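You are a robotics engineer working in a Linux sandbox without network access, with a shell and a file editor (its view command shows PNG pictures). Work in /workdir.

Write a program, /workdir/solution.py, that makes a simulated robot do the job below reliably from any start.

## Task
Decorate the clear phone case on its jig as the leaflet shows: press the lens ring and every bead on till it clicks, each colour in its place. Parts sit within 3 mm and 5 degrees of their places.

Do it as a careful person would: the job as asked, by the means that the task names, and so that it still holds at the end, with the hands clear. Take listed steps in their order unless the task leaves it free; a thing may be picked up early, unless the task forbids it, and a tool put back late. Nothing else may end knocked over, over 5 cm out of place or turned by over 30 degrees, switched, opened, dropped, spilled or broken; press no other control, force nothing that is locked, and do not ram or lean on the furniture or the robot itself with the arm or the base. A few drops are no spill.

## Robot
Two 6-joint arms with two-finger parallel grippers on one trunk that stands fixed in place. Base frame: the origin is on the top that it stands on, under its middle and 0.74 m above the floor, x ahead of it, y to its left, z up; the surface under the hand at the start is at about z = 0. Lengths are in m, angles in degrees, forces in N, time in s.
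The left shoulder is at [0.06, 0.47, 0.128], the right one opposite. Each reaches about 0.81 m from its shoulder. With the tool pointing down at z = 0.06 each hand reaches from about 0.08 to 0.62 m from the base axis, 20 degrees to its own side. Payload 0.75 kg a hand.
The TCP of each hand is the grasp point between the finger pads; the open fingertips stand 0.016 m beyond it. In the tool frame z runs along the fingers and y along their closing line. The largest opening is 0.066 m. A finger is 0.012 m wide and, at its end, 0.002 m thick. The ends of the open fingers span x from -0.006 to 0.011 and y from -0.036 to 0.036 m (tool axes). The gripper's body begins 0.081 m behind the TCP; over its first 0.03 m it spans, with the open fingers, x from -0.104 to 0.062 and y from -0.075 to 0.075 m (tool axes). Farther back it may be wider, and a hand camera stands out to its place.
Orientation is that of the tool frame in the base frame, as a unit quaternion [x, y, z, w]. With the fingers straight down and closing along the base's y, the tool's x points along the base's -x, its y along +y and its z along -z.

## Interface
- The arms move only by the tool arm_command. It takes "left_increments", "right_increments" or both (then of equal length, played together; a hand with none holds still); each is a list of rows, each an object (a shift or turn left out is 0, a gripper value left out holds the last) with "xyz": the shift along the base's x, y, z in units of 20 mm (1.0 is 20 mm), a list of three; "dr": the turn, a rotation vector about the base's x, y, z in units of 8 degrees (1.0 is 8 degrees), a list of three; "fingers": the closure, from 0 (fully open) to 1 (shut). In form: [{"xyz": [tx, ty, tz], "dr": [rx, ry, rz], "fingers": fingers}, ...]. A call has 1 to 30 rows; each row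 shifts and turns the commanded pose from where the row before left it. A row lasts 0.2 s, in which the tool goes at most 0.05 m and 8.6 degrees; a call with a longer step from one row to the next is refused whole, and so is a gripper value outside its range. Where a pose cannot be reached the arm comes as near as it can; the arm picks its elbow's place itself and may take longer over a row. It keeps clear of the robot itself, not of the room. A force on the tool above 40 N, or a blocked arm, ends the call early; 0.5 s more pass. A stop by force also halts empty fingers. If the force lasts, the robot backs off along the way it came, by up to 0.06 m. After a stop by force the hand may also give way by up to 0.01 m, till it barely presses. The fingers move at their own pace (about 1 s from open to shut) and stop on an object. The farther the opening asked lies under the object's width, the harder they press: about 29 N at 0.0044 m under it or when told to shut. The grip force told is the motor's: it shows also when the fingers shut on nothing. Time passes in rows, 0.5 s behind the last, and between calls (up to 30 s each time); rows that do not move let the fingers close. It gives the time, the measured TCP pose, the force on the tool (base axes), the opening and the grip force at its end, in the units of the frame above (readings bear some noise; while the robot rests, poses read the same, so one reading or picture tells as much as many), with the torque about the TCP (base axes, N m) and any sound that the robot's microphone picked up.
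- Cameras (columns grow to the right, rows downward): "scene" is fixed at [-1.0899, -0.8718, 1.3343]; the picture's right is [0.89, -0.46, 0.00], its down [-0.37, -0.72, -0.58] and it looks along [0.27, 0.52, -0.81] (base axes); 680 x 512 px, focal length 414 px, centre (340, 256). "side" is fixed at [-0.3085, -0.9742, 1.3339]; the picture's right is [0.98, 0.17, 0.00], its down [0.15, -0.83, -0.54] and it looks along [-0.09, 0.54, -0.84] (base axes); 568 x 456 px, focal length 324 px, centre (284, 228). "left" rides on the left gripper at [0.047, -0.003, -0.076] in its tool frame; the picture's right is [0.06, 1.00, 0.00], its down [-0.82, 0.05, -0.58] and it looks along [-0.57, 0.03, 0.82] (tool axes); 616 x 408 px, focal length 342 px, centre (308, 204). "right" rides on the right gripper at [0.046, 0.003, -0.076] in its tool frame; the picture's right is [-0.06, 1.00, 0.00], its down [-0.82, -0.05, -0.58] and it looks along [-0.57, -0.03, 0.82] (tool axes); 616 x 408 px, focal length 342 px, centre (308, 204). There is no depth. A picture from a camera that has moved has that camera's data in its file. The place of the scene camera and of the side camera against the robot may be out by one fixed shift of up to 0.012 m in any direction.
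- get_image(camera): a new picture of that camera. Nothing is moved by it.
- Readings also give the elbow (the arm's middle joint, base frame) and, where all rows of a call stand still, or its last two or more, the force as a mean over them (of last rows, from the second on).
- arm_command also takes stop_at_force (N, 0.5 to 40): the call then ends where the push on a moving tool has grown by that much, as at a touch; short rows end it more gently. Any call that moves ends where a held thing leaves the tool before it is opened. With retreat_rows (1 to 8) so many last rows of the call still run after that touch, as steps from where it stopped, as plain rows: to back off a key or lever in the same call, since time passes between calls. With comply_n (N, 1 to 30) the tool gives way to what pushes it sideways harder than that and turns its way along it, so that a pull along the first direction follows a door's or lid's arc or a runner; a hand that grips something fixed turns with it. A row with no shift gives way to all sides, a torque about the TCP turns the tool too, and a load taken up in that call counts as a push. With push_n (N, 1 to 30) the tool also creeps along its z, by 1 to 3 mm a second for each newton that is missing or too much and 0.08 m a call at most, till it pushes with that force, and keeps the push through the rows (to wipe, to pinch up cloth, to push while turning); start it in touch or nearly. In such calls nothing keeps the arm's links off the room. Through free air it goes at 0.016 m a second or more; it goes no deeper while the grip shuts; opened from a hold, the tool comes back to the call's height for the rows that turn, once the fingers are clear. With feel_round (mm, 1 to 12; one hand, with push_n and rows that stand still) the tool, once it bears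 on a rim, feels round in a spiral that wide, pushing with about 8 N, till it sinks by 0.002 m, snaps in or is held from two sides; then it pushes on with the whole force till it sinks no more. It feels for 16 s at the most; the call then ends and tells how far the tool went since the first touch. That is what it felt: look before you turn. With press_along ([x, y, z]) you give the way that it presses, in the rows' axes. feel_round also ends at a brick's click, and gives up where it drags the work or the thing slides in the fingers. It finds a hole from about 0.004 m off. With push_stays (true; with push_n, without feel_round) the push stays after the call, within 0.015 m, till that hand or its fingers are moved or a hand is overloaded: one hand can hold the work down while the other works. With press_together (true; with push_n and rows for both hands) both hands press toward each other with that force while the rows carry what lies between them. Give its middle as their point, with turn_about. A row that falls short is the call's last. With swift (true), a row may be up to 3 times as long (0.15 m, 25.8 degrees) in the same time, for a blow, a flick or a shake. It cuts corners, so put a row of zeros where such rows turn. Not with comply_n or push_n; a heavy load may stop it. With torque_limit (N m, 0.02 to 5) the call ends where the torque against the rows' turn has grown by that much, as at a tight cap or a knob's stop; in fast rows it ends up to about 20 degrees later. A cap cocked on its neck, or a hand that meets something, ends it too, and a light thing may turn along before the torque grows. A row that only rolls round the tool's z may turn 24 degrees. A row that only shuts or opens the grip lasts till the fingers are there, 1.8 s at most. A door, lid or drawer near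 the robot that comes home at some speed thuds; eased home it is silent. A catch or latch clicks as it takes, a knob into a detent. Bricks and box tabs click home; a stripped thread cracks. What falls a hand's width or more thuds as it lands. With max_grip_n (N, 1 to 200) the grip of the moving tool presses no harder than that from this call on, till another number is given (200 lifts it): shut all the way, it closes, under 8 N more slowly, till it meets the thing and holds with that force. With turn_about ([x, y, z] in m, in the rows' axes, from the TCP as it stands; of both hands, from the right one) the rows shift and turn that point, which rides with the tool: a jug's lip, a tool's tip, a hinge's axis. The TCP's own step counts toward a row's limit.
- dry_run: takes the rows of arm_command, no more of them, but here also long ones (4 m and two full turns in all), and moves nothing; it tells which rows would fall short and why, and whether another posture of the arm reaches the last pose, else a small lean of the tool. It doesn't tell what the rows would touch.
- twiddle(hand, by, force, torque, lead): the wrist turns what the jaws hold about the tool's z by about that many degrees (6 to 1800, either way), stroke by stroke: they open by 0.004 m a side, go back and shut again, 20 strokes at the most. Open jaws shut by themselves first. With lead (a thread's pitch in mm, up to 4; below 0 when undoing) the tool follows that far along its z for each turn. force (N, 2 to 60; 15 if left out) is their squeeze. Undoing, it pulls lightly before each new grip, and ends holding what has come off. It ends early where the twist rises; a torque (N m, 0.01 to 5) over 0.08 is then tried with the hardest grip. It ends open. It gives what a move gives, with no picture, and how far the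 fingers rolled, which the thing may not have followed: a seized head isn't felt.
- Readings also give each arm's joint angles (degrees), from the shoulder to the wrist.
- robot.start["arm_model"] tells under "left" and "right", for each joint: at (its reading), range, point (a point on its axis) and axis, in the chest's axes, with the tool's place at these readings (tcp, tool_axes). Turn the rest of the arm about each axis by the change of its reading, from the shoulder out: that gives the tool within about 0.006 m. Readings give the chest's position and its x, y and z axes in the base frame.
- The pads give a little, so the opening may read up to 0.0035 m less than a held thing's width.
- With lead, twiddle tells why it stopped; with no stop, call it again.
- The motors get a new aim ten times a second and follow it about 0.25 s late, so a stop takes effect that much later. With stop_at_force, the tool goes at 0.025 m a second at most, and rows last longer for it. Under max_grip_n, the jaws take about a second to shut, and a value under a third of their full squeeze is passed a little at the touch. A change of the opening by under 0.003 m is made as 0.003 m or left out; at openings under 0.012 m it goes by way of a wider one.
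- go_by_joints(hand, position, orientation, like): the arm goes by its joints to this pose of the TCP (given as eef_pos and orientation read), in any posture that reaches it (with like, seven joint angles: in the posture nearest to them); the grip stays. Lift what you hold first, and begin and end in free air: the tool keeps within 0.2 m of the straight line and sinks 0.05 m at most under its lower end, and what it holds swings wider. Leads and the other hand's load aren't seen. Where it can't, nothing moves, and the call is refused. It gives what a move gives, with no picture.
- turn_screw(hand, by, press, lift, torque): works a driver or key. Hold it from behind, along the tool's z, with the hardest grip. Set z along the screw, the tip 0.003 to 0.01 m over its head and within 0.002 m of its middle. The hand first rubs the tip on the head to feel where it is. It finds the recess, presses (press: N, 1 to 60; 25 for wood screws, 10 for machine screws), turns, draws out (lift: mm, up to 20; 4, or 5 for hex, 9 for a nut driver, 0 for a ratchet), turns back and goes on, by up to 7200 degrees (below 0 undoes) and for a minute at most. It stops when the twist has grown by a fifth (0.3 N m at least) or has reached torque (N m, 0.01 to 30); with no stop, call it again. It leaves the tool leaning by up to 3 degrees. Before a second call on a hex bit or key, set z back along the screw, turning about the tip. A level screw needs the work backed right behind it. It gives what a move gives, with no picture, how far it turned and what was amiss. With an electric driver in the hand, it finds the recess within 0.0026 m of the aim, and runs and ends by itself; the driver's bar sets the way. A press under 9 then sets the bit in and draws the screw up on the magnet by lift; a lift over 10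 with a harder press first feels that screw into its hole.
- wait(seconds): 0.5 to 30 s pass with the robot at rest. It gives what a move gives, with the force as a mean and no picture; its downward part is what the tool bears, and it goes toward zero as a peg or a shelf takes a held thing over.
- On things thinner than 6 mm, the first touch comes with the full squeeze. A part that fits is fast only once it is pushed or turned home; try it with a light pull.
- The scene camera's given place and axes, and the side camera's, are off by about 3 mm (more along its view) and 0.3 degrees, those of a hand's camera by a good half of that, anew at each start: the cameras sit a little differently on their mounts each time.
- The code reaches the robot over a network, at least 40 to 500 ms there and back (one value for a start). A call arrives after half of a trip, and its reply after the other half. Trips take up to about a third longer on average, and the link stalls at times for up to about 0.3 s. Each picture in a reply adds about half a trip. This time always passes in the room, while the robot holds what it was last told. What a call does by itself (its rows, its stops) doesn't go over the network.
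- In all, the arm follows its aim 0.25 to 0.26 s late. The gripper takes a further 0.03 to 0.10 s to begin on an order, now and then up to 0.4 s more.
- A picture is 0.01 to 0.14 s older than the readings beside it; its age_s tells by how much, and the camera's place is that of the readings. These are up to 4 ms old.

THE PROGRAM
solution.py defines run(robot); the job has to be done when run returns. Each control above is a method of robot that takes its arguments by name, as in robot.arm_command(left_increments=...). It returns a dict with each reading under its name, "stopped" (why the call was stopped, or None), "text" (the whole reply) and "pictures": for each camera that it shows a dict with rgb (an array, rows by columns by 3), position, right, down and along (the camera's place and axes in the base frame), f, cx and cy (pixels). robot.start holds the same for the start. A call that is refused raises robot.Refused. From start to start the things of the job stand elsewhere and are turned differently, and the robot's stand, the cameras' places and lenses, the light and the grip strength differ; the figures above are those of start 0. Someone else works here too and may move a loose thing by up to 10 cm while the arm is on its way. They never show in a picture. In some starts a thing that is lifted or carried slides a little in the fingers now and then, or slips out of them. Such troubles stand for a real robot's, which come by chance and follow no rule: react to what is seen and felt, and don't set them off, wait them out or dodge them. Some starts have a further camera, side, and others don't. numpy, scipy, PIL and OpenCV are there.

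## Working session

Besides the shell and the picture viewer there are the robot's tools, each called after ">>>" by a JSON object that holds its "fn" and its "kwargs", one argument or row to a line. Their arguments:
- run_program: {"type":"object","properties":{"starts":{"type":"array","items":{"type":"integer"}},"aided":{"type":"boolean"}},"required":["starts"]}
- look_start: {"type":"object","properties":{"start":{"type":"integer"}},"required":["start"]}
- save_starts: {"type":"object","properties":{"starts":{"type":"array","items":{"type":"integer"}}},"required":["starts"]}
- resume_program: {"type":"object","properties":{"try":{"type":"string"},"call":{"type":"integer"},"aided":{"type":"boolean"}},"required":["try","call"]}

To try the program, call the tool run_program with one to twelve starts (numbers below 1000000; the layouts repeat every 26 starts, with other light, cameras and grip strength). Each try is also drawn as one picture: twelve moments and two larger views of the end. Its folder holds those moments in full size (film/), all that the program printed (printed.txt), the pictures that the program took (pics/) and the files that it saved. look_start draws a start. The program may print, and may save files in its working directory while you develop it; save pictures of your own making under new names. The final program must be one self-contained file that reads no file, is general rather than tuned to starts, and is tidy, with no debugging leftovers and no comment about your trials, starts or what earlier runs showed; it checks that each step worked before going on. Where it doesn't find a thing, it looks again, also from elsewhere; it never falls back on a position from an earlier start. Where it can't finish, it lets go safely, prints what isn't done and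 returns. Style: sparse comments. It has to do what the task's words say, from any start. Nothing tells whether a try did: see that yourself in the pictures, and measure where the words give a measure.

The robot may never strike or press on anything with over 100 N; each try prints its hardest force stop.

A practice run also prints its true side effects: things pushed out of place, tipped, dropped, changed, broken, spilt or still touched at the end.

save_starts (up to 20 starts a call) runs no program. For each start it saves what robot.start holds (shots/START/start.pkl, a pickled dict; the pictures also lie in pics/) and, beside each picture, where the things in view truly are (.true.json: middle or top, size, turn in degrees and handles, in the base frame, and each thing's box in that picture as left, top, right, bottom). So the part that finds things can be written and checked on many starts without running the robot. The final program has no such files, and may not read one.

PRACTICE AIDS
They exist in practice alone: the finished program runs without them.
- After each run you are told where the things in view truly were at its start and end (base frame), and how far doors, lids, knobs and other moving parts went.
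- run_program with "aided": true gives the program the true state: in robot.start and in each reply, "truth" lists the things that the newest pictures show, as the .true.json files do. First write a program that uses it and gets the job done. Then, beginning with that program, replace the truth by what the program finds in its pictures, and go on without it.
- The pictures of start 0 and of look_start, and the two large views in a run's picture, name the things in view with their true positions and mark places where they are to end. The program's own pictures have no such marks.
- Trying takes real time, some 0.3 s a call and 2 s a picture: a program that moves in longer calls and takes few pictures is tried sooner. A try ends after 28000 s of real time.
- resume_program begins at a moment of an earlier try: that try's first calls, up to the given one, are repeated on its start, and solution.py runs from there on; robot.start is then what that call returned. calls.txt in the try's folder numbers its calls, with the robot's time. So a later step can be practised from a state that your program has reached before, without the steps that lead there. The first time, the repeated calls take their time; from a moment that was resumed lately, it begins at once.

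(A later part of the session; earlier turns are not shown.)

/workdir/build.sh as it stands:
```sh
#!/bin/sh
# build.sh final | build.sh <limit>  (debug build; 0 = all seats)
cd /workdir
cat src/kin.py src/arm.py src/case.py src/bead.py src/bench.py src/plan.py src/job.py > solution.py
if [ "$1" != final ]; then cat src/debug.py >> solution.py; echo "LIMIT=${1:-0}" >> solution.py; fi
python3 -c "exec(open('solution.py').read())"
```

```bash
cd /workdir && cat src/bead.py
```

```text
# Per colour: hue and its leeway in degrees, least saturation, and a mix of channels that sets it off from the bench.
COLOURS = {"red": (1, 14, 0.55, (1, -1.5, 0)), "yellow": (51, 10, 0.52, (0.3, 0.7, -1.4)),
           "green": (156, 18, 0.66, (-1.5, 1, 0)), "blue": (214, 18, 0.62, (-1.5, 0, 1)),
           "purple": (275, 22, 0.38, (0, -1.3, 1))}
RADIUS, HEIGHT, PEG = 0.0067, 0.0135, 0.0045
RING, RING_HEIGHT = (0.0123, 0.01715), 0.009
# Outlines of a bead's head and peg as (height over the head's underside, radius).
PROFILES = [[(0, 0.0063), (0.001, RADIUS)] + [(0.0075 + 0.006 * np.sin(t), RADIUS * np.cos(t))
                                              for t in np.linspace(0, 1.5, 7)],
            [(0.002, 0.00275), (-0.0035, 0.00275), (-PEG, 0.002)]]


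def frame(axis):
    """Right-handed axes whose z is this axis."""
    x = unit(np.cross(axis, UP if abs(axis[2]) < 0.9 else (0, 1, 0)))
    return np.c_[x, np.cross(axis, x), axis]


def lathe(profile, base, axis, n=24):
    t = np.arange(n) * 2 * np.pi / n
    spokes = np.c_[np.cos(t), np.sin(t)] @ frame(axis)[:, :2].T
    return np.concatenate([base + h * axis + r * spokes for h, r in profile])


def sample(image, pixels):
    pixels = np.asarray(pixels, np.float32)
    values = cv2.remap(image, pixels.reshape(1, -1, 2), None, cv2.INTER_LINEAR, borderMode=cv2.BORDER_REPLICATE)
    return values.reshape(pixels.shape[:-1] + image.shape[2:]).astype(float)


def colour_masks(view):
    h, s, v = cv2.split(cv2.cvtColor(cv2.GaussianBlur(view.rgb, (0, 0), 0.7), cv2.COLOR_RGB2HSV))
    return {colour: ((np.abs((h - hue + 180) % 360 - 180) < width) & (s > least) & (s * v > 55)).astype(np.uint8)
            for colour, (hue, width, least, _) in COLOURS.items()}


def colour_blobs(view):
    """Round patches of the beads' colours as (colour, pixel, radius, area of the whole patch)."""
    blobs = []
    for colour, mask in colour_masks(view).items():
        mask = cv2.morphologyEx(mask, cv2.MORPH_CLOSE, disc(3))
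        for contour in cv2.findContours(mask, cv2.RETR_EXTERNAL, cv2.CHAIN_APPROX_SIMPLE)[0]:
            x, y, w, h = cv2.boundingRect(contour)
            if min(w, h) < 5:
                continue
            patch = cv2.drawContours(np.zeros((h + 2, w + 2), np.uint8), [contour], 0, 1, -1, offset=(1 - x, 1 - y))
            depth = cv2.distanceTransform(patch, cv2.DIST_L2, cv2.DIST_MASK_PRECISE)
            first = depth.max()
            area = cv2.morphologyEx(patch, cv2.MORPH_OPEN, disc(min(int(first), 20) | 1)).sum()
            for _ in range(3):
                _, radius, _, peak = cv2.minMaxLoc(depth)
                if radius < max(2.2, 0.7 * first):
                    break
                around = cv2.circle(np.zeros_like(patch), peak, int(1.6 * radius), 1, -1)
                m = cv2.moments(np.maximum(depth - 0.6 * radius, 0) * around)
                blobs.append((colour, np.array([x - 1 + m["m10"] / m["m00"], y - 1 + m["m01"] / m["m00"]]), radius, area))
                depth[around > 0] = 0
    return blobs


def read_pattern(view):
    """The colour for each hole, if the view shows the leaflet's picture of the finished case."""
    blobs = [b for b in colour_blobs(view) if b[3] < 9 * b[2] ** 2]
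    if len(blobs) < len(HOLES):
        return None
    pixels, model = np.array([b[1] for b in blobs]), np.c_[HOLES * 1000, np.ones(len(HOLES))]
    for i, pixel in enumerate(pixels):
        around = np.argsort(np.linalg.norm(pixels - pixel, axis=1))[1:7]
        for j, k in itertools.permutations(around, 2):
            affine = np.linalg.solve(model[[6, 3, 4]], pixels[[i, j, k]])
            pitch = np.sqrt(max(-np.linalg.det(affine[:2]), 0)) * ROW * 1000
            guess = model @ affine
            for least in (7, 11, len(HOLES)):
                gaps = np.linalg.norm(guess[:, None] - pixels, axis=2)
                found, nearest = gaps.min(axis=1) < 0.3 * pitch, gaps.argmin(axis=1)
                H = cv2.findHomography(model[found, :2], pixels[nearest[found]])[0] if found.sum() >= least else None
                if H is None:
                    break
                guess = cv2.perspectiveTransform(model[None, :, :2], H)[0]
            else:
                if np.linalg.norm(guess - pixels[nearest], axis=1).max() < 0.12 * pitch:
                    return [blobs[n][0] for n in nearest]
    return None


def bead_outline(view, base, axis, sunk=False):
    """Points of the bead that lie on its outline in this view, and the outward normals in the picture."""
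    hulls, points, normals = [], [], []
    for profile in PROFILES:
        solid = lathe(profile, base, axis)
        flat = view.project(solid).astype(np.float32)
        order = cv2.convexHull(flat, returnPoints=False)[:, 0]
        order = np.r_[order, order[0]]
        hulls.append((solid[order], flat[order]))
    for (solid, flat), (_, other), n in zip(hulls, hulls[::-1], (48, 36)):
        steps = np.diff(flat, axis=0)
        run = np.r_[0, np.cumsum(np.linalg.norm(steps, axis=1))]
        place = np.interp((np.arange(n) + 0.5) * run[-1] / n, run, np.arange(len(run)))
        i = place.astype(int)
        rim = solid[i] + (solid[i + 1] - solid[i]) * (place - i)[:, None]
        free = [cv2.pointPolygonTest(other, tuple(p), True) < -1 for p in view.project(rim).tolist()]
        points.append(rim[free])
        normals.append((steps[i, ::-1] * (1, -1) / np.diff(run)[i, None])[free])
    return np.concatenate(points[:2 - sunk]), np.concatenate(normals[:2 - sunk])


def strongest_edge(strength, offsets):
    """Per row of edge strengths: the offset of the peak and its height."""
    k = np.argmax((strength * (1 - 0.4 * (offsets / offsets[-1]) ** 2))[:, 1:-1], axis=1) + 1
    a, b, c = (strength[np.arange(len(k)), k + j] for j in (-1, 0, 1))
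    return offsets[k] + np.clip(0.5 * (c - a) / np.maximum(2 * b - a - c, 1e-6), -1, 1) * (offsets[1] - offsets[0]), b


def bead_edges(view, base, axis, reach, colour, sunk):
    points, normals = bead_outline(view, base, axis, sunk)
    pixel = (base - view.eye) @ view.axes[:, 2] / view.f
    offsets = np.linspace(-1, 1, 25) * (reach / pixel + 1.5)
    line = view.project(points)[:, None] + normals[:, None] * offsets[:, None]
    inner, outer = (sample(view.rgb, line + d * normals[:, None]) @ COLOURS[colour][3] for d in (-0.8, 0.8))
    shift, strength = strongest_edge((inner - outer) * np.clip(inner / 20 + 1, 0, 1), offsets)
    return points, normals, shift, np.clip(strength / 15 - 1, 0, 1) * (inner.max(axis=1) > 25)


def track(views, edges, base, axis, reaches, spread=(0.01, 1.0)):
    """Move a round part until its edges lie on those in the views; `spread` is the trust in the first guess."""
    base0, axis0 = base, axis
    hold = np.linalg.inv(spread[0] * np.eye(3) if np.ndim(spread[0]) < 2 else spread[0])
    for reach in reaches:
        rows = [np.c_[hold, np.zeros((3, 3))], np.c_[np.zeros((3, 3)), np.eye(3) / spread[1]]]
        wants, weights = [hold @ (base0 - base), np.cross(axis, axis0) / spread[1]], [np.ones(6)]
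        for view in views:
            points, normals, shift, weight = edges(view, base, axis, reach)
            local = (points - view.eye) @ view.axes
            way = np.c_[normals, -np.sum(normals * local[:, :2], axis=1) / local[:, 2]] @ view.axes.T
            rows.append(np.c_[way, np.cross(points - base, way)] * view.f / local[:, 2:] / 1.5)
            wants.append(shift / 1.5)
            weights.append(weight)
        A, b, weight = np.concatenate(rows), np.concatenate(wants), np.concatenate(weights)
        step = np.zeros(6)
        for scale in (reach / 0.001, reach / 0.002, 0.4):
            w = weight / (1 + ((b - A @ step) / max(scale, 0.4)) ** 2)
            w[:6] = 1
            step = np.linalg.solve(A.T @ (A * w[:, None]), A.T @ (b * w))
        base, axis = base + step[:3], rotmat(step[3:]) @ axis
    return base, axis, float(np.mean(w[6:]))


def track_part(views, kind, base, axis, reach=0.003, spread=(0.005, 0.4), sunk=False):
    edges = ring_edges if kind == "ring" else lambda *guess: bead_edges(*guess, kind, sunk)
    return track(views, edges, base, axis, np.repeat(np.linspace(reach, 0.001, 3), 2), spread)


def fit_bead(colour, views, centre):
    """The best pose of a bead near this place, lying in any way or standing in a hole."""
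    axes = [rz(yaw * DEG) @ ry(tilt * DEG) @ UP for tilt, n in ((90, 12), (55, 4), (135, 6))
            for yaw in range(0, 360, 360 // n)]
    fits = [track_part(views, colour, centre - 0.006 * a, a) for a in axes]
    fits = [track_part(views, colour, base, axis, 0.0015) for base, axis, _ in
            sorted((fit for fit in fits if abs(fit[1][2]) < 0.93), key=lambda fit: -fit[2])[:3]]
    fits += [track_part(views, colour, centre - dz * UP, UP, 0.003, (0.005, 0.01), True) for dz in (0.004, 0.009)]
    return max(fits, key=lambda fit: fit[2])


def ring_edges(view, base, axis, reach):
    """Where the grey band of the ring's top face runs."""
    inner, points, outer = np.split(lathe([(RING_HEIGHT, r) for r in np.linspace(*RING, 3)], base, axis, 48), 3)
    middle = view.project(points)
    normals = (np.roll(middle, -1, axis=0) - np.roll(middle, 1, axis=0))[:, ::-1] * (1, -1)
    normals /= np.linalg.norm(normals, axis=1, keepdims=True)
    half = np.abs(np.sum((view.project(outer) - view.project(inner)) * normals, axis=1))[:, None] / 2
    offsets = np.linspace(-1, 1, 31) * (reach * view.f / np.linalg.norm(base - view.eye) + 1.5)
    a, b, c, d = (np.log(sample(view.rgb, middle[:, None] + normals[:, None] * (offsets + step)[..., None]) + 20)
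                  for step in (-half - 1, 1 - half, half - 1, half + 1))
    ab, bc, cd = (np.linalg.norm(u - v + 1.5 * (u - v - np.mean(u - v, axis=2, keepdims=True)), axis=2)
                  for u, v in ((a, b), (b, c), (c, d)))
    grey = np.clip(1.5 - 4 * np.ptp(b + c, axis=2) / 2, 0.1, 1)
    shift, strength = strongest_edge((np.sqrt(ab * cd) - 0.5 * bc) * grey, offsets)
    return points, normals, shift, np.clip(strength / 0.06 - 0.7, 0, 1)


def ring_spots(view):
    """Places with ring-sized edges all round them, as (strength, point)."""
    low = np.maximum(cells(view.eye) - 190, 0)
    window = np.s_[low[1]:low[1] + 380, low[0]:low[0] + 380]
    flat = np.log(cv2.GaussianBlur(overhead(view, view.rgb, 0.016)[window], (0, 0), 0.6) + 20)
    seen = cv2.erode(overhead(view, unhidden(view), 0.016)[window], disc(7))
    gx, gy = cv2.Sobel(flat, -1, 1, 0), cv2.Sobel(flat, -1, 0, 1)
    grain = np.sum((gx + 1j * gy) ** 2, axis=2) / (np.sum(gx ** 2 + gy ** 2, axis=2) + 0.3) * seen
    z = np.arange(-19, 20) + 1j * np.arange(-19, 20)[:, None]
    band, sectors = (np.abs(z) > 10.5) & (np.abs(z) < 19), []
    for turn in np.exp(1j * np.arange(6) * np.pi / 3):
        part = band & (np.abs(np.angle(z / turn)) < np.pi / 6)
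        kernel = part * np.exp(2j * np.angle(z)) / part.sum()
        sectors.append(cv2.filter2D(grain.real.copy(), -1, kernel.real) + cv2.filter2D(grain.imag.copy(), -1, kernel.imag))
    score, spots = np.sort(sectors, axis=0)[:3].mean(axis=0), []
    for _ in range(3):
        _, strength, _, peak = cv2.minMaxLoc(score)
        spots.append((strength, np.r_[CORNER + CELL * (low + peak), 0.016]))
        cv2.circle(score, peak, 20, 0, -1)
    return spots


def fit_ring(views, centre):
    axes = [UP] + [rz(yaw * DEG) @ ry(24 * DEG) @ UP for yaw in range(0, 360, 45)]
    fits = [track_part(views, "ring", centre - dz * UP, axis, 0.004) for axis in axes for dz in (0.001, 0.008)]
    return track_part(views, "ring", *max(fits, key=lambda fit: fit[2])[:2], 0.0015)
```

```bash
cd /workdir && cat src/debug.py src/inject.py && cat dev.py && cat src/kin.py | head -30
```

```text
import pickle,time,traceback,os
np.set_printoptions(suppress=True,linewidth=200,precision=1)
D=dict(t0=time.time(),clock=0,calls=0,truth=[],n=0,job=None,case=None)
def log(*a): print('%4d %4.0f %4.0f'%(D['calls'],D['clock'],time.time()-D['t0']),*a,file=D['log'],flush=True)
def ang(a): return np.array([np.arccos(np.clip(a[2],-1,1)),np.arctan2(a[1],a[0])])/DEG
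def true_of(part):
    J=D['job']; best=None
    for t in D['truth']:
        if (t['name']=='lens ring' if part.kind=='ring' else t['name']==part.kind+' bead') and D['case']:
            c=J.case.world(np.array(t['centre'][:2])-D['case'][:2],t['centre'][2]); e=(part.base+.0045*part.axis-c)*1000
            if best is None or np.linalg.norm(e)<np.linalg.norm(best[0]): best=(e,t['tilt'])
    return '' if best is None else 'err %s tilt %s'%best
class Spy:
    def __init__(s,r): s.r=r; s.start=r.start; s.Refused=r.Refused
    def note(s,r):
        D['calls']+=1; D['clock']=r.get('clock',D['clock'])
        for t in r.get('truth') or []:
            if t['name']=='bead phone case': D['case']=t['centre']
        odd=[l for l in r.get('text','').split('\n') if 'heard' in l or 'reach' in l]
        if r.get('stopped') or odd: log('   !',r.get('stopped'),odd)
        return r
    def arm_command(s,**k): r=s.note(s.r.arm_command(**k)); D.setdefault('F',[]).append(np.linalg.norm(r[list(k)[0][:-11]+'_wrist_force'])); return r
    def get_image(s,**k): r=s.note(s.r.get_image(**k)); D['truth']=r.get('truth') or []; return r
def hook(owner,name,after=None,before=None):
    f=getattr(owner,name) if owner else globals()[name]
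    def g(*a,**k):
        if before: before(*a,**k)
        try: r=f(*a,**k)
        except Trouble as e:
            if not hasattr(e,'seen'): e.seen=1; log('   TROUBLE',name,e,D.get('fit'),'v%d'%D['n'],D.get('tr') and '%.2f %s'%D['tr'][-1][:2])
            raise
        if after: after(r,*a,**k)
        return r
    if owner: setattr(owner,name,g)
    else: globals()[name]=g
def saveview(v,arm):
    D['n']+=1; v.n=D['n']
    pickle.dump(dict(raw=cv2.imencode('.png',v.raw)[1],balance=arm.balance,eye=v.eye,axes=v.axes,f=v.f,centre=v.centre,tool=v.tool,width=v.width,name=arm.name,truth=D['truth'],q=v.q),open('views/%d.pkl'%v.n,'wb'))
def rel(p): J=D['job']; return (p-J.case.world((0,0),0))@rz(J.case.place[2])*1000
def att(R): return 'att %s'%np.array([np.arctan2(-R[0,1],R[1,1])/DEG,np.arcsin(-R[2,0])/DEG])
def state(J,tag):
    pickle.dump(dict(case=J.case.place,true=D['case'],cals={a.name:a.cal for a in J.arms},sh={a.name:(a.shoulder,a.mount,a.mount_axes) for a in J.arms},heights=cv2.imencode('.png',np.round(J.bench.heights*10000).astype(np.uint16))[1],tall=cv2.imencode('.png',J.bench.tall)[1],loose=[p.__dict__ for p in J.loose],seats=[(s.home.__dict__,s.filled,s.clicked) for s in J.seats]),open('views/state_%s.pkl'%tag,'wb'))
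hook(Arm,'look',saveview)
hook(Case,'calibrate',lambda r,c,arm,s,l:D.update(err=r))
hook(Job,'calibrate',lambda r,J,l:log('cal',J.arm.name,np.array(D['err']),J.arm.cal[:6]/DEG,J.arm.cal[6:9]*1000))
hook(Job,'prepare',lambda r,J:(log('prepared',''.join(s.home.kind[0] for s in J.seats),' '.join(p.kind[:2]+str(rel(p.centre).astype(int)) for p in J.loose)),state(J,'0')))
hook(Job,'fill',before=lambda J,s,*a:log('==',s.name))
hook(None,'fit_bead',lambda r,c,v,p:D.update(fit=D.get('fit','')+' v%d:%.2f/%.0f'%(v[-1].n,r[2],ang(r[1])[0])))
hook(None,'fit_ring',lambda r,v,p:D.update(fit=D.get('fit','')+' v%d:%.2f/%.0f'%(v[-1].n,r[2],ang(r[1])[0])))
hook(None,'track_part',lambda r,v,k,b,*a:D.setdefault('tr',[]).append((r[2],(r[0]-b)*1000,ang(r[1])[0])))
hook(Job,'inspect',lambda r,J,p:(log(' inspect',J.arm.name,rel(p.centre),ang(p.axis),D['fit'],true_of(p)),state(J,D['n'])),lambda J,p:D.update(fit=''))
hook(Job,'search',lambda r,J,k:D['n']>D['n0'] and log(' search v%d-%d'%(D['n0']+1,D['n']),[rel(p.centre).astype(int).tolist() for p in J.loose if p.kind==k]),lambda J,k:D.update(n0=D['n']))
hook(None,'plan_pinch',lambda r,*a:log(' PINCH',r and round(r[0],1)))
hook(None,'plan_transfer',lambda r,*a:D.update(cost=r and round(r[0],1)))
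hook(Job,'pick',lambda r,J,*a:log('  held',J.held.base*1000,ang(-J.held.axis),'w',J.arm.width,'v%d %.2f %s'%(D['n'],*D['tr'][-1][:2])),lambda J,part,arm,p,R,o:log(' pick',arm.name,att(R),round(o*1000),'cost',D.get('cost'),np.round(arm.joints(p,R)/DEG)))
hook(Job,'check_grip',lambda r,J:log('  grip v%d'%D['n'],J.held.base*1000,ang(-J.held.axis),[round(t[0],2) for t in D['tr']],att(J.arm.pose()[1]),true_of(J.held.moved(*J.arm.pose()))),lambda J:D.update(tr=[]))
hook(Arm,'settle',lambda r,a,g,R,pt,*x:log('   settle',D['calls']-D['c0'],a.error(g,R,pt)[:3]*-1000,'%.1f'%(np.linalg.norm(a.error(g,R,pt)[3:])/DEG)),lambda *a:D.update(c0=D['calls']))
hook(Arm,'wiggle',lambda r,a,g,pt,rad:log('   wiggle',rad,(a.at(pt)-g)*1000-[0,0,1.5],a.width))
hook(Arm,'press',lambda r,a,pt,f,lim,s=0:log('   press',((0,)+f)[D['calls']-D['c0']-2],'hand' if s else 'tips','F%.0f'%D['F'][-3],'click' if a.clicks>D['k0'] else 'NO','drift',(a.at(pt)-D['p0'])*1000,rel(a.at(pt)),a.width),lambda a,pt,*x:D.update(c0=D['calls'],p0=a.at(pt),k0=a.clicks))
hook(Job,'sits',lambda r,J,s,v:(len(v)>1 or r) and log('  sits',s.name,r,'v%d %.2f %s %.0f'%(D['n'],*D['tr'][-1])))
hook(Job,'lay_down',lambda r,J,s:log(' laid',rel(J.loose[-1].centre),ang(J.loose[-1].axis)))
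hook(Bench,'outdated',lambda r,b,v:r and log('  OUTDATED False v%d'%v.n))
hook(Job,'release',before=lambda J:log('   release'))
for n in ('insert','fetch','press_home','recover','check','travel'): hook(Job,n)
_run=run
def run(robot):
    os.makedirs('views',exist_ok=True); D['log']=open('log.txt','w'); spy=Spy(robot); spy.note(robot.start); D['calls']=0
    hook(Job,'__init__',lambda r,J,*a:D.update(job=J))
    if LIMIT: hook(Job,'prepare',lambda r,J:J.seats.__delitem__(slice(LIMIT,None)))
    try: _run(spy)
    except Exception: log(traceback.format_exc())
    pickle.dump(D['truth'],open('views/truth_end.pkl','wb'))
    log('END',''.join('+' if s.clicked else '-' for s in D['job'].seats),sum(a.clicks for a in D['job'].arms))

import inspect as _i
_ac=Spy.arm_command; RNG=np.random.default_rng(int(time.time()*1000)%100000)
def ac(s,**k):
    J=D['job']; rows=k[list(k)[0]]; fr=[f.function for f in _i.stack()[:14]]
    if J and J.held and 'travel' in fr and 'rise' not in fr and len(rows)>5 and D.get('drops',0)<1+(J.held.kind=='ring'):
        i=RNG.integers(len(rows)//2,len(rows)-2); D['drops']=D.get('drops',0)+1
        rows[i-2]['fingers']=float(1-(J.arm.width+.008)/WIDE); rows[min(i+2,len(rows)-1)]['fingers']=1.0
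        log('   ! INJECT drop',J.held.kind,i,len(rows))
    return _ac(s,**k)
Spy.arm_command=ac
hook(Job,'fill',before=lambda J,s,*a:D.update(drops=0))
for f in ('kin','arm','case','bead','bench','plan','job'): exec(open(f'/workdir/src/{f}.py').read())
import pickle,time
from PIL import Image
np.set_printoptions(suppress=True,linewidth=200,precision=2)
def mk(d):
    v=View.__new__(View); v.__dict__.update(d); return v
def crop(v,c,pts=None,r=30,size=300,more=None):
    u=np.round(v.project(np.array(c))).astype(int); k=size/(2*r)
    big=cv2.copyMakeBorder(v.rgb,400,400,400,400,cv2.BORDER_CONSTANT); u=np.clip(u,-200,[800,600])
    im=cv2.resize(big[400+u[1]-r:400+u[1]+r,400+u[0]-r:400+u[0]+r],(size,size),interpolation=cv2.INTER_CUBIC)
    for P,col in ((pts,(255,0,255)),(more,(255,255,255))):
        if P is not None:
            for p in ((v.project(P)-u+r+.5)*k-.5): cv2.circle(im,(int(round(p[0])),int(round(p[1]))),1,col,-1)
    return im[::-1,::-1]
def sheet(ims,n=5,out='my/a.png'):
    ims=list(ims)
    while len(ims)%n: ims.append(ims[0]*0)
    Image.fromarray(np.clip(np.vstack([np.hstack(ims[i:i+n]) for i in range(0,len(ims),n)]),0,255).astype(np.uint8)).save(out)
def ang(a): return np.array([np.arccos(np.clip(a[2],-1,1)),np.arctan2(a[1],a[0])])/DEG
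import glob
def load(n,pre='01[34]'):
    S=pickle.load(open(glob.glob(f'/workdir/runs/{pre}_start{n}/log.pkl')[-1],'rb'))
    case=Case(S['case'][:2],S['case'][2]); c=[t for t in S['truth'].values() if t['name']=='bead phone case'][0]['centre']
    S['to']=lambda p: case.world(np.array(p[:2])-c[:2],p[2]); S['C']=case
    for k in ('cal','survey','find'): S[k]=[mk(d) for d in S[k]]
    for nm in ('left','right'):
        vs=[v for k in ('cal','survey','find') for v in S[k] if v.name==nm]
        for v in vs: v.rgb=v.rgb.astype(np.float32)
        g=white_balance([v for v in S['cal'] if v.name==nm]).astype(np.float32); S['gain'+nm]=g
        for v in vs: v.rgb=np.minimum(v.rgb*g,255*g.min())
    S['part']=[(t,[mk(d) for d in ds]) for t,ds in S['part']]
    for t,vs in S['part']:
        for v in vs: g=S['gain'+v.name]; v.rgb=np.minimum(v.rgb*g,255*g.min())
    return S
SETS=(12,14,15,18,23,17,20,7)

def show_map(h):
    im=cv2.applyColorMap(np.interp(h,[0,.008,.014,.036,.06,.3],[0,60,100,170,210,255]).astype(np.uint8),cv2.COLORMAP_TURBO)[...,::-1]
    return np.ascontiguousarray(im)
def upright(im,k=.5): return cv2.resize(np.ascontiguousarray(im.transpose(1,0,2)[::-1,::-1]),None,fx=k,fy=k,interpolation=cv2.INTER_AREA)
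class FakeRobot:
    def __init__(s,n): s.start=pickle.load(open(f'/workdir/shots/{n}/start.pkl','rb'))
PATTERN=[dict(p='purple',y='yellow',g='green',r='red',b='blue')[c] for c in 'pygrgybygrgyyrg']
def att(R): return np.array([np.arctan2(-R[0,1],R[1,1])/DEG,np.arcsin(-R[2,0])/DEG]).round()
def view(run,n):
    d=pickle.load(open(f'/workdir/runs/{run}/views/{n}.pkl','rb')); v=mk(d); v.raw=cv2.imdecode(v.raw,1); v.rgb=np.minimum(v.raw*v.balance,255*v.balance.min()).astype(np.float32); return v
def state(run,tag):
    d=pickle.load(open(f'/workdir/runs/{run}/views/state_{tag}.pkl','rb')); J=Job(FakeRobot(0)); J.case=Case(d['case'][:2],d['case'][2])
    for a in J.arms: a.cal=d['cals'][a.name]; a.shoulder,a.mount,a.mount_axes=d['sh'][a.name]
    J.bench.heights=(cv2.imdecode(d['heights'],-1)/10000).astype(np.float32); J.bench.tall=cv2.imdecode(d['tall'],-1)
    def P(x): p=Part.__new__(Part); p.__dict__.update(x); return p
    J.loose=[P(x) for x in d['loose']]
    for x,f,c in d['seats']: s=Seat(x['kind'],P(x).base,''); s.filled,s.clicked=f,c; J.seats.append(s)
    J.true=d['true']; J.update_relief(); return J
def views(run,ns,cols=3,k=.7): sheet([cv2.putText(cv2.resize(view(run,n).raw[::-1,::-1].copy(),None,fx=k,fy=k,interpolation=cv2.INTER_AREA),str(n),(5,20),0,.7,(255,0,255),2) for n in ns],cols)
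def overlay(v,h,k=1):
    im=cv2.resize(v.raw,None,fx=k,fy=k,interpolation=cv2.INTER_CUBIC)
    for z,col in ((WOOD,(0,255,255)),(SHEET,(255,0,255))):
        for c in cv2.findContours((h>z-.001).astype(np.uint8),cv2.RETR_LIST,cv2.CHAIN_APPROX_NONE)[0]:
            P=np.c_[c[::4,0]*CELL+CORNER,np.full(len(c[::4]),z)]
            for u in (v.project(P)+.5)*k-.5:
                if abs(u).max()<3000: cv2.circle(im,(int(round(u[0])),int(round(u[1]))),1,col,-1)
    return im[::-1,::-1]
def worst(J,p,R,o):
    P=np.concatenate([BODY,*fingers(o),[TIP+0.008*UP]]); pts=p+P@R.T; d=pts[:,2]-level(J.relief.wide,pts); i=d.argmin(); return round(d[i]*1000),(pts[i]*1000).astype(int),(P[i]*1000).astype(int)
def setup(run,tag):
    J=state(run,tag); part=J.loose[-1]; v=view(run,tag)
    if J.arm.name!=v.name: J.arms.reverse()
    J.arm.q=v.q; J.arms[1].q=J.arms[1].joints(np.array([0.27, J.arms[1].side * 0.5, 0.25]), attitude(0, 0))
    seat=[s for s in J.seats if not s.filled and s.home.kind==part.kind][0]; J.update_relief(part); return J,part,seat
import contextlib
import functools
import itertools
import re

import cv2
import numpy as np
from scipy.optimize import least_squares
from scipy.sparse.csgraph import dijkstra
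from scipy.spatial.transform import Rotation

DEG = np.pi / 180
UP = np.array([0.0, 0.0, 1.0])
UPPER, FORE, HAND = np.array([0.05955, 0.0, 0.3]), 0.3, 0.19974
FLANGE = np.array([[0.0, 0, 1], [0, 1, 0], [-1, 0, 0]])


def rx(a):
    c, s = np.cos(a), np.sin(a)
    return np.array([[1, 0, 0], [0, c, -s], [0, s, c]])


def ry(a):
    c, s = np.cos(a), np.sin(a)
    return np.array([[c, 0, s], [0, 1, 0], [-s, 0, c]])


def rz(a):
    c, s = np.cos(a), np.sin(a)
    return np.array([[c, -s, 0], [s, c, 0], [0, 0, 1]])
```

```bash
cd /workdir && cat src/bench.py && cat src/case.py
```

```text
CELL, CORNER, CELLS = 0.001, np.array([-0.1, -0.8]), (900, 1600)
# A finger in sections along the tool's z: z, least x, greatest x, inner y, outer y.
FINGER = np.array([(-60, -30, 30, 8, 30), (-40, -24, 21, 5.5, 26), (-20, -16, 15, 3.5, 17),
                   (0, -8, 11, 1.5, 7.5), (16, -1.5, 8.5, 0, 1.5)]) / 1000


def box(*spans):
    return np.stack(np.meshgrid(*(np.linspace(a, b, 2 + (b - a) // 16) for a, b in spans)), -1).reshape(-1, 3) / 1000


BODY = np.concatenate([box((-38, 28), (-78, 78), (-103, -73)), box((28, 62), (-15, 15), (-95, -68)),
                       box((-106, -38), (-25, 25), (-140, -94)), box((-40, 40), (-40, 40), (-240, -110))])
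FINGER_SKIN = np.array([(x, y, z) for z in np.r_[-60:-10:5, -10:17:2] / 1000
                        for x0, x1, y0, y1 in [[np.interp(z, FINGER[:, 0], column) for column in FINGER.T[1:]]]
                        for x in np.linspace(x0, x1, 6) for y in np.linspace(y0, y1, 3)])


def fingers(opening):
    return [(FINGER_SKIN + (0, opening / 2, 0)) * (1, side, 1) for side in (1, -1)]


def cells(points):
    return np.clip(np.round((np.asarray(points)[..., :2] - CORNER) / CELL), 0, np.subtract(CELLS, 1)).astype(np.int32)


def level(heights, points):
    index = cells(points)
    return heights[index[..., 1], index[..., 0]]


def disc(size):
    return cv2.getStructuringElement(cv2.MORPH_ELLIPSE, (size, size))


class Relief:
    """Heights of all that stands on the bench, for telling whether the gripper fits somewhere."""

    def __init__(self, heights):
        self.heights, self.wide = heights, cv2.dilate(heights, np.ones((19, 19)))
        self.grown = {gap * CELL: cv2.dilate(heights, disc(2 * gap + 1)) for gap in (5, 3, 2, 1)}

    def headroom(self, p, R, opening):
        """How far the gripper and what it holds are above the things beneath them."""
        points = p + np.concatenate([BODY, *fingers(opening), [TIP + 0.008 * UP]]) @ R.T
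        return np.min(points[:, 2] - level(self.wide, points))

    def hover(self, p, R, opening, least):
        """The lowest place above this pose where the gripper is clear of everything."""
        return p + UP * np.clip(0.022 - self.headroom(p, R, opening), least, 0.06)

    def room(self, p, R, openings):
        """How far the fingers stay from things beside them; 0 if the gripper does not fit."""
        body = p + BODY @ R.T
        if np.min(body[:, 2] - level(self.wide, body)) < 0.004:
            return 0
        points = p + np.concatenate([finger for opening in openings for finger in fingers(opening)]) @ R.T
        return next((gap for gap, grown in self.grown.items() if np.min(points[:, 2] - level(grown, points)) > 0), 0)

    def hides(self, point, way):
        line = point + np.arange(0.012, 0.08, 0.003)[:, None] * way
        return np.min(line[:, 2] - level(self.heights, line)) < 0.007


def white_balance(views):
    pixels = np.concatenate([view.rgb[::4, ::4].reshape(-1, 3) for view in views])
    top, low = pixels.max(axis=1), pixels.min(axis=1)
    pale = pixels[(top > 150) & (top < 245) & (low > 0.76 * top) & (pixels[:, 1] < 1.1 * pixels[:, 0])]
    return np.median(pale[:, 1:2] / pale, axis=0) if len(pale) > 200 else np.ones(3)


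def unhidden(view):
    """The pixels that the fingers leave free."""
    mask, (p, R) = np.ones(view.rgb.shape[:2], np.uint8), view.tool
    for finger in fingers(view.width):
        pixels = np.clip(view.project(p + finger @ R.T), -3000, 3000).astype(np.int32)
        cv2.fillConvexPoly(mask, cv2.convexHull(pixels), 0)
    return mask


def blur(view, point):
    """How far off a place may be that was reckoned from this view alone."""
    way = view.eye - point
    return 0.007 * np.linalg.norm(way) + 0.005 * np.hypot(way[0], way[1]) / way[2]


def overhead(view, image, z):
    """The image laid out on the bench's grid, as if all of it were at this height."""
    lens = np.array([[view.f, 0, view.centre[0]], [0, view.f, view.centre[1]], [0, 0, 1]])
    plane = np.c_[(CELL, 0, 0), (0, CELL, 0), np.r_[CORNER, z] - view.eye]
    return cv2.warpPerspective(image, lens @ view.axes.T @ plane, CELLS, flags=cv2.WARP_INVERSE_MAP | cv2.INTER_LINEAR)


def evidence(view):
    """Votes for and against something solid at the heights of a board's wood and of its white sheet."""
    r, g, b = cv2.split(cv2.GaussianBlur(view.rgb, (0, 0), 0.8) + 5)
    rows, columns = np.indices(r.shape)
    steep = view.rays(np.stack([columns, rows], -1))[:, 2].reshape(r.shape) < -0.42
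    gaudy = cv2.dilate(sum(colour_masks(view).values()), disc(7))
    valid = steep & (unhidden(view) > 0) & (g > 40) & (gaudy == 0)
    top = valid & (g > 1.16 * r) & (g > 0.97 * b)
    wood = valid & ~top & (r > 1.16 * b) & (r > 1.03 * g)
    white = valid & ~top & ~wood & (g > 85) & (b < 1.25 * r) & (r < 1.3 * b)
    return np.array([overhead(view, solid - np.float32(2.5) * free, z)
                     for z, solid, free in ((WOOD, wood | white, top), (SHEET, white, top | wood))])


def tidy(mask, gap, least):
    mask = cv2.morphologyEx(mask.astype(np.uint8), cv2.MORPH_OPEN, disc(5))
    return cv2.morphologyEx(cv2.morphologyEx(mask, cv2.MORPH_CLOSE, disc(gap)), cv2.MORPH_OPEN, disc(least))


def draw_slabs(heights, mask, z):
    """Draw the mask's patches at this height, the board-sized ones as the rectangles that fit them."""
    count, labels, stats, _ = cv2.connectedComponentsWithStats(mask)
    for i in range(1, count):
        if not 10000 < stats[i, cv2.CC_STAT_AREA] < 36000:
            heights[labels == i] = z
            continue
        points = np.argwhere(labels == i)[:, ::-1] + np.random.default_rng(0).uniform(-0.5, 0.5, (stats[i, 4], 2))
        options = []
        for yaw in np.arange(0, 90, 0.5) * DEG:
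            turned = np.round(points @ rz(yaw)[:2, :2]).astype(int) + 2000
            counts = [np.bincount(column) for column in turned.T]
            options.append((sum(np.sum(np.diff(c, append=0) ** 2) for c in counts), yaw, counts))
        _, yaw, counts = max(options, key=lambda option: option[0])
        (x0, x1), (y0, y1) = (np.flatnonzero(c > 0.45 * c.max())[[0, -1]] - 2000 for c in counts)
        corners = np.array([(x0, y0), (x1, y0), (x1, y1), (x0, y1)]) @ rz(yaw)[:2, :2].T
        cv2.fillConvexPoly(heights, np.round(corners).astype(np.int32), z)


class Bench:
    """A height map carved from pictures: where the green top or bare wood is seen, the space above it is free."""

    def __init__(self, shoulders):
        self.shoulders = shoulders
        self.votes = np.zeros((2, *CELLS[::-1]), np.float32)
        # Until the bench has been seen, keep well above it and away from its back.
        x = CORNER[0] + CELL * np.arange(CELLS[0], dtype=np.float32)
        self.heights = np.tile(np.clip((x - 0.45) * 1.7, 0.04, 0.28).astype(np.float32), (CELLS[1], 1))
        self.draw_robot()

    def draw_robot(self):
        mast = [((0, 0), 60, 0.14), ((-0.07, 0), 70, 1.0)]
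        for centre, radius, top in mast + [(shoulder, 125, 0.14) for shoulder in self.shoulders]:
            cv2.circle(self.heights, cells(centre).tolist(), radius, top, -1)

    def note(self, views):
        self.votes = np.clip(self.votes, -0.9, 0.9) + sum(map(evidence, views))

    def outdated(self, view):
        """Whether the view shows bare bench where the map has a board."""
        bare = (evidence(view)[0] < -2) & (self.heights > 0) & (self.heights < JIG - 0.001) & (self.tall == 0)
        return cv2.erode(bare.astype(np.uint8), disc(5)).sum() > 80

    def rebuild(self, case):
        heights, off_jig = np.zeros(CELLS[::-1], np.float32), np.ones(CELLS[::-1], np.uint8)
        case.draw(off_jig, (0, 0), (0.1, 0.065), 0)
        solid, white = self.votes > 0
        upper = tidy(off_jig & white, 21, 25) | tidy(off_jig & (self.votes[1] >= 0), 3, 41)
        count, labels, stats, _ = cv2.connectedComponentsWithStats(upper)
        area = stats[:, cv2.CC_STAT_AREA]
        sheet = (area < 26000) & (np.bincount(labels[white], minlength=count) > 0.7 * area)
        tall, behind = upper & (~sheet & (area > 2500))[labels], np.zeros_like(upper)
        case.draw(behind, (0.32, 0), (0.2, 0.5), 1)
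        tall |= tidy(behind & solid, 9, 25)
        self.tall = cv2.morphologyEx(tall, cv2.MORPH_CLOSE, np.ones((61, 61)))
        draw_slabs(heights, tidy(off_jig & solid & (self.tall == 0), 9, 25), WOOD)
        draw_slabs(heights, upper & sheet[labels] & (self.tall == 0), SHEET)
        slope = SHEET + 1.8 * CELL * cv2.distanceTransform(self.tall, cv2.DIST_L2, 3)
        heights = np.where(self.tall, np.minimum(slope, 0.12), heights)
        # The leaflet leans back from its foot, and its sides are sheer.
        far = cells(case.world((0.1, 0), 0))[0]
        depth = np.cumsum(np.maximum.accumulate(self.tall[:, far:], axis=1), axis=1)
        heights[:, far:] = np.where(depth, np.minimum(SHEET + 1.6 * CELL * depth, 0.28), heights[:, far:])
        for centre, half, z in JIG_PARTS:
            case.draw(heights, centre, half, z)
        self.heights = heights
        self.draw_robot()

    def hit(self, view, pixel, above):
        """Where a thing seen at this pixel lies if it is so far above what bears it; None on leaflet or cloth."""
        for z in (PLATE, JIG, SHEET, WOOD, 0):
            point = view.ground(pixel, z + above)[0]
            if level(self.heights, point) > z - 0.001:
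                return None if level(self.tall, point) else point


WOOD, SHEET, JIG, PLATE = 0.008, 0.014, 0.02, 0.036
CASE_HALF = (0.078, 0.0395)
ROW, COLUMN = 0.0235, 0.025
# The holes in the case's own frame, from the lens end on.
HOLES = np.array([(0.03 + 1.1 * ROW, -COLUMN)] + [
    (0.03 - ROW * k / 2, y) for k in range(9) for y in ((0,) if k % 2 else (COLUMN, -COLUMN))])
LENS, LENS_FLOOR = (0.0575, 0.0195), 0.031
# The jig, its clamps and the case as boxes: middle, half size, top.
JIG_PARTS = [((0, 0), (0.095, 0.06), JIG), ((0, 0), (0.088, 0.012), 0.03), ((0, 0), (0.012, 0.049), 0.03),
             ((0, 0), CASE_HALF, LENS_FLOOR), ((-0.0172, 0), (0.0567, 0.0355), PLATE),
             ((0, -0.0207), (0.07, 0.0147), PLATE)]


def dark_spots(rgb):
    grey = cv2.GaussianBlur(rgb[..., 1].astype(np.float32), (0, 0), 0.6)
    paper = cv2.morphologyEx(grey, cv2.MORPH_CLOSE, np.ones((33, 33), np.uint8))
    _, labels, stats, _ = cv2.connectedComponentsWithStats(((grey < 0.75 * paper) & (paper > 70)).astype(np.uint8))
    spots = []
    for i, (x, y, w, h, area) in enumerate(stats):
        if not (10 < area < 700 and area > 0.58 * w * h and min(x, y) > 3
                and x + w < rgb.shape[1] - 3 and y + h < rgb.shape[0] - 3):
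            continue
        window = np.s_[y - 3:y + h + 3, x - 3:x + w + 3]
        patch, near = grey[window], cv2.dilate((labels[window] == i).astype(np.uint8), np.ones((5, 5))) > 0
        rim, core = np.median(patch[~near]), np.percentile(patch[labels[window] == i], 60)
        if patch[~near].min() < 0.78 * rim or core > 0.8 * rim:
            continue
        m = cv2.moments(np.clip((rim - patch) / (rim - core) * 2 - 0.4, 0, 1) * near)
        spots.append((x - 3 + m["m10"] / m["m00"], y - 3 + m["m01"] / m["m00"]))
    return np.reshape(spots, (-1, 2))


def match_lattice(points, tolerance=0.006):
    """Placings of the hole pattern on these level points as (count, centre, yaw, pairs), the best first."""
    z, model = points[:, 0] + 1j * points[:, 1], HOLES[:, 0] + 1j * HOLES[:, 1]
    found = {}
    for i, j in np.argwhere(np.abs(np.abs(z[:, None] - z) / (2 * ROW) - 1) < 0.15):
        turn = (z[j] - z[i]) / (2 * ROW)
        for origin in z[i] - turn * model:
            gaps = np.abs(z[:, None] - origin - turn * model)
            pairs = tuple((k, gaps[:, k].argmin()) for k in np.flatnonzero(gaps.min(axis=0) < tolerance))
            found[pairs] = (len(pairs), np.array([origin.real, origin.imag]), np.angle(turn), np.array(pairs))
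    return sorted(found.values(), key=lambda m: -m[0])


def sole_match(matches, least):
    """The best placing, if it has so many holes and no other placing is as good."""
    if matches and matches[0][0] >= least:
        count, centre, yaw, _ = matches[0]
        if not any(m[0] == count and np.linalg.norm(m[1] - centre) + abs(wrap(m[2] - yaw)) / 30 > 0.012 for m in matches):
            return matches[0]
    return None


class Case:
    def __init__(self, centre, yaw):
        self.place = np.r_[centre, yaw]

    def world(self, flat, z, place=None):
        x, y, yaw = self.place if place is None else place
        return np.asarray(flat) @ rz(yaw).T[:2] + (x, y, z)

    def outside(self, point):
        """How far the point lies beyond the case's outline."""
        return np.max(np.abs((point - self.world((0, 0), 0)) @ rz(self.place[2]))[:2] - CASE_HALF)

    def draw(self, grid, centre, half, value):
        corners = self.world(np.add(centre, np.multiply(half, [(1, 1), (1, -1), (-1, -1), (-1, 1)])), 0)
        cv2.fillConvexPoly(grid, cells(corners), value)

    def sight(self, view):
        """The holes in a view whose place may be off by more than a row, as (view, holes, pixels)."""
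        spots = dark_spots(view.rgb)
        matches = [m for m in match_lattice(view.ground(spots, PLATE))
                   if np.linalg.norm(m[1] - self.place[:2]) < 0.09 and abs(wrap(m[2] - self.place[2])) < 0.35]
        if not sole_match(matches, 8):
            return None
        pairs = matches[0][3]
        _, good = cv2.findHomography(HOLES[pairs[:, 0]] * 1000, spots[pairs[:, 1]], cv2.RANSAC, 1.0)
        if good is None or good.sum() < 8:
            return None
        pairs = pairs[good.ravel() > 0]
        return view, HOLES[pairs[:, 0]], spots[pairs[:, 1]]

    def calibrate(self, arm, sightings, loose):
        """Fit the arm's true kinematics, and the case's place if that is still loose, to the holes seen."""
        spread = np.r_[SPREAD, np.array([0.1, 0.1, 0.5]) * loose]

        def misses(x):
            for view, holes, pixels in sightings:
                eye, axes = arm.camera(view.q, x * spread)
                local = (self.world(holes, PLATE, self.place + (x * spread)[-3:]) - eye) @ axes
                yield (view.f * local[:, :2] / local[:, 2:] + view.centre - pixels).ravel()

        x = least_squares(lambda x: np.concatenate([0.6 * x, *misses(x)]), np.r_[arm.cal / SPREAD, 0, 0, 0],
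                          loss="soft_l1", f_scale=1.2, max_nfev=30).x
        errors = [np.sqrt(np.mean(miss ** 2)) for miss in misses(x)]
        arm.cal, self.place = (x * spread)[:-3], self.place + (x * spread)[-3:]
        return errors
```

```bash
cd /workdir && ./build.sh final && wc solution.py && grep -n -i "truth\|open(\|pickle\|debug" solution.py; cp -r src src_033; cp solution.py final_033.py
```

```text
 1521  9477 74148 solution.py
```

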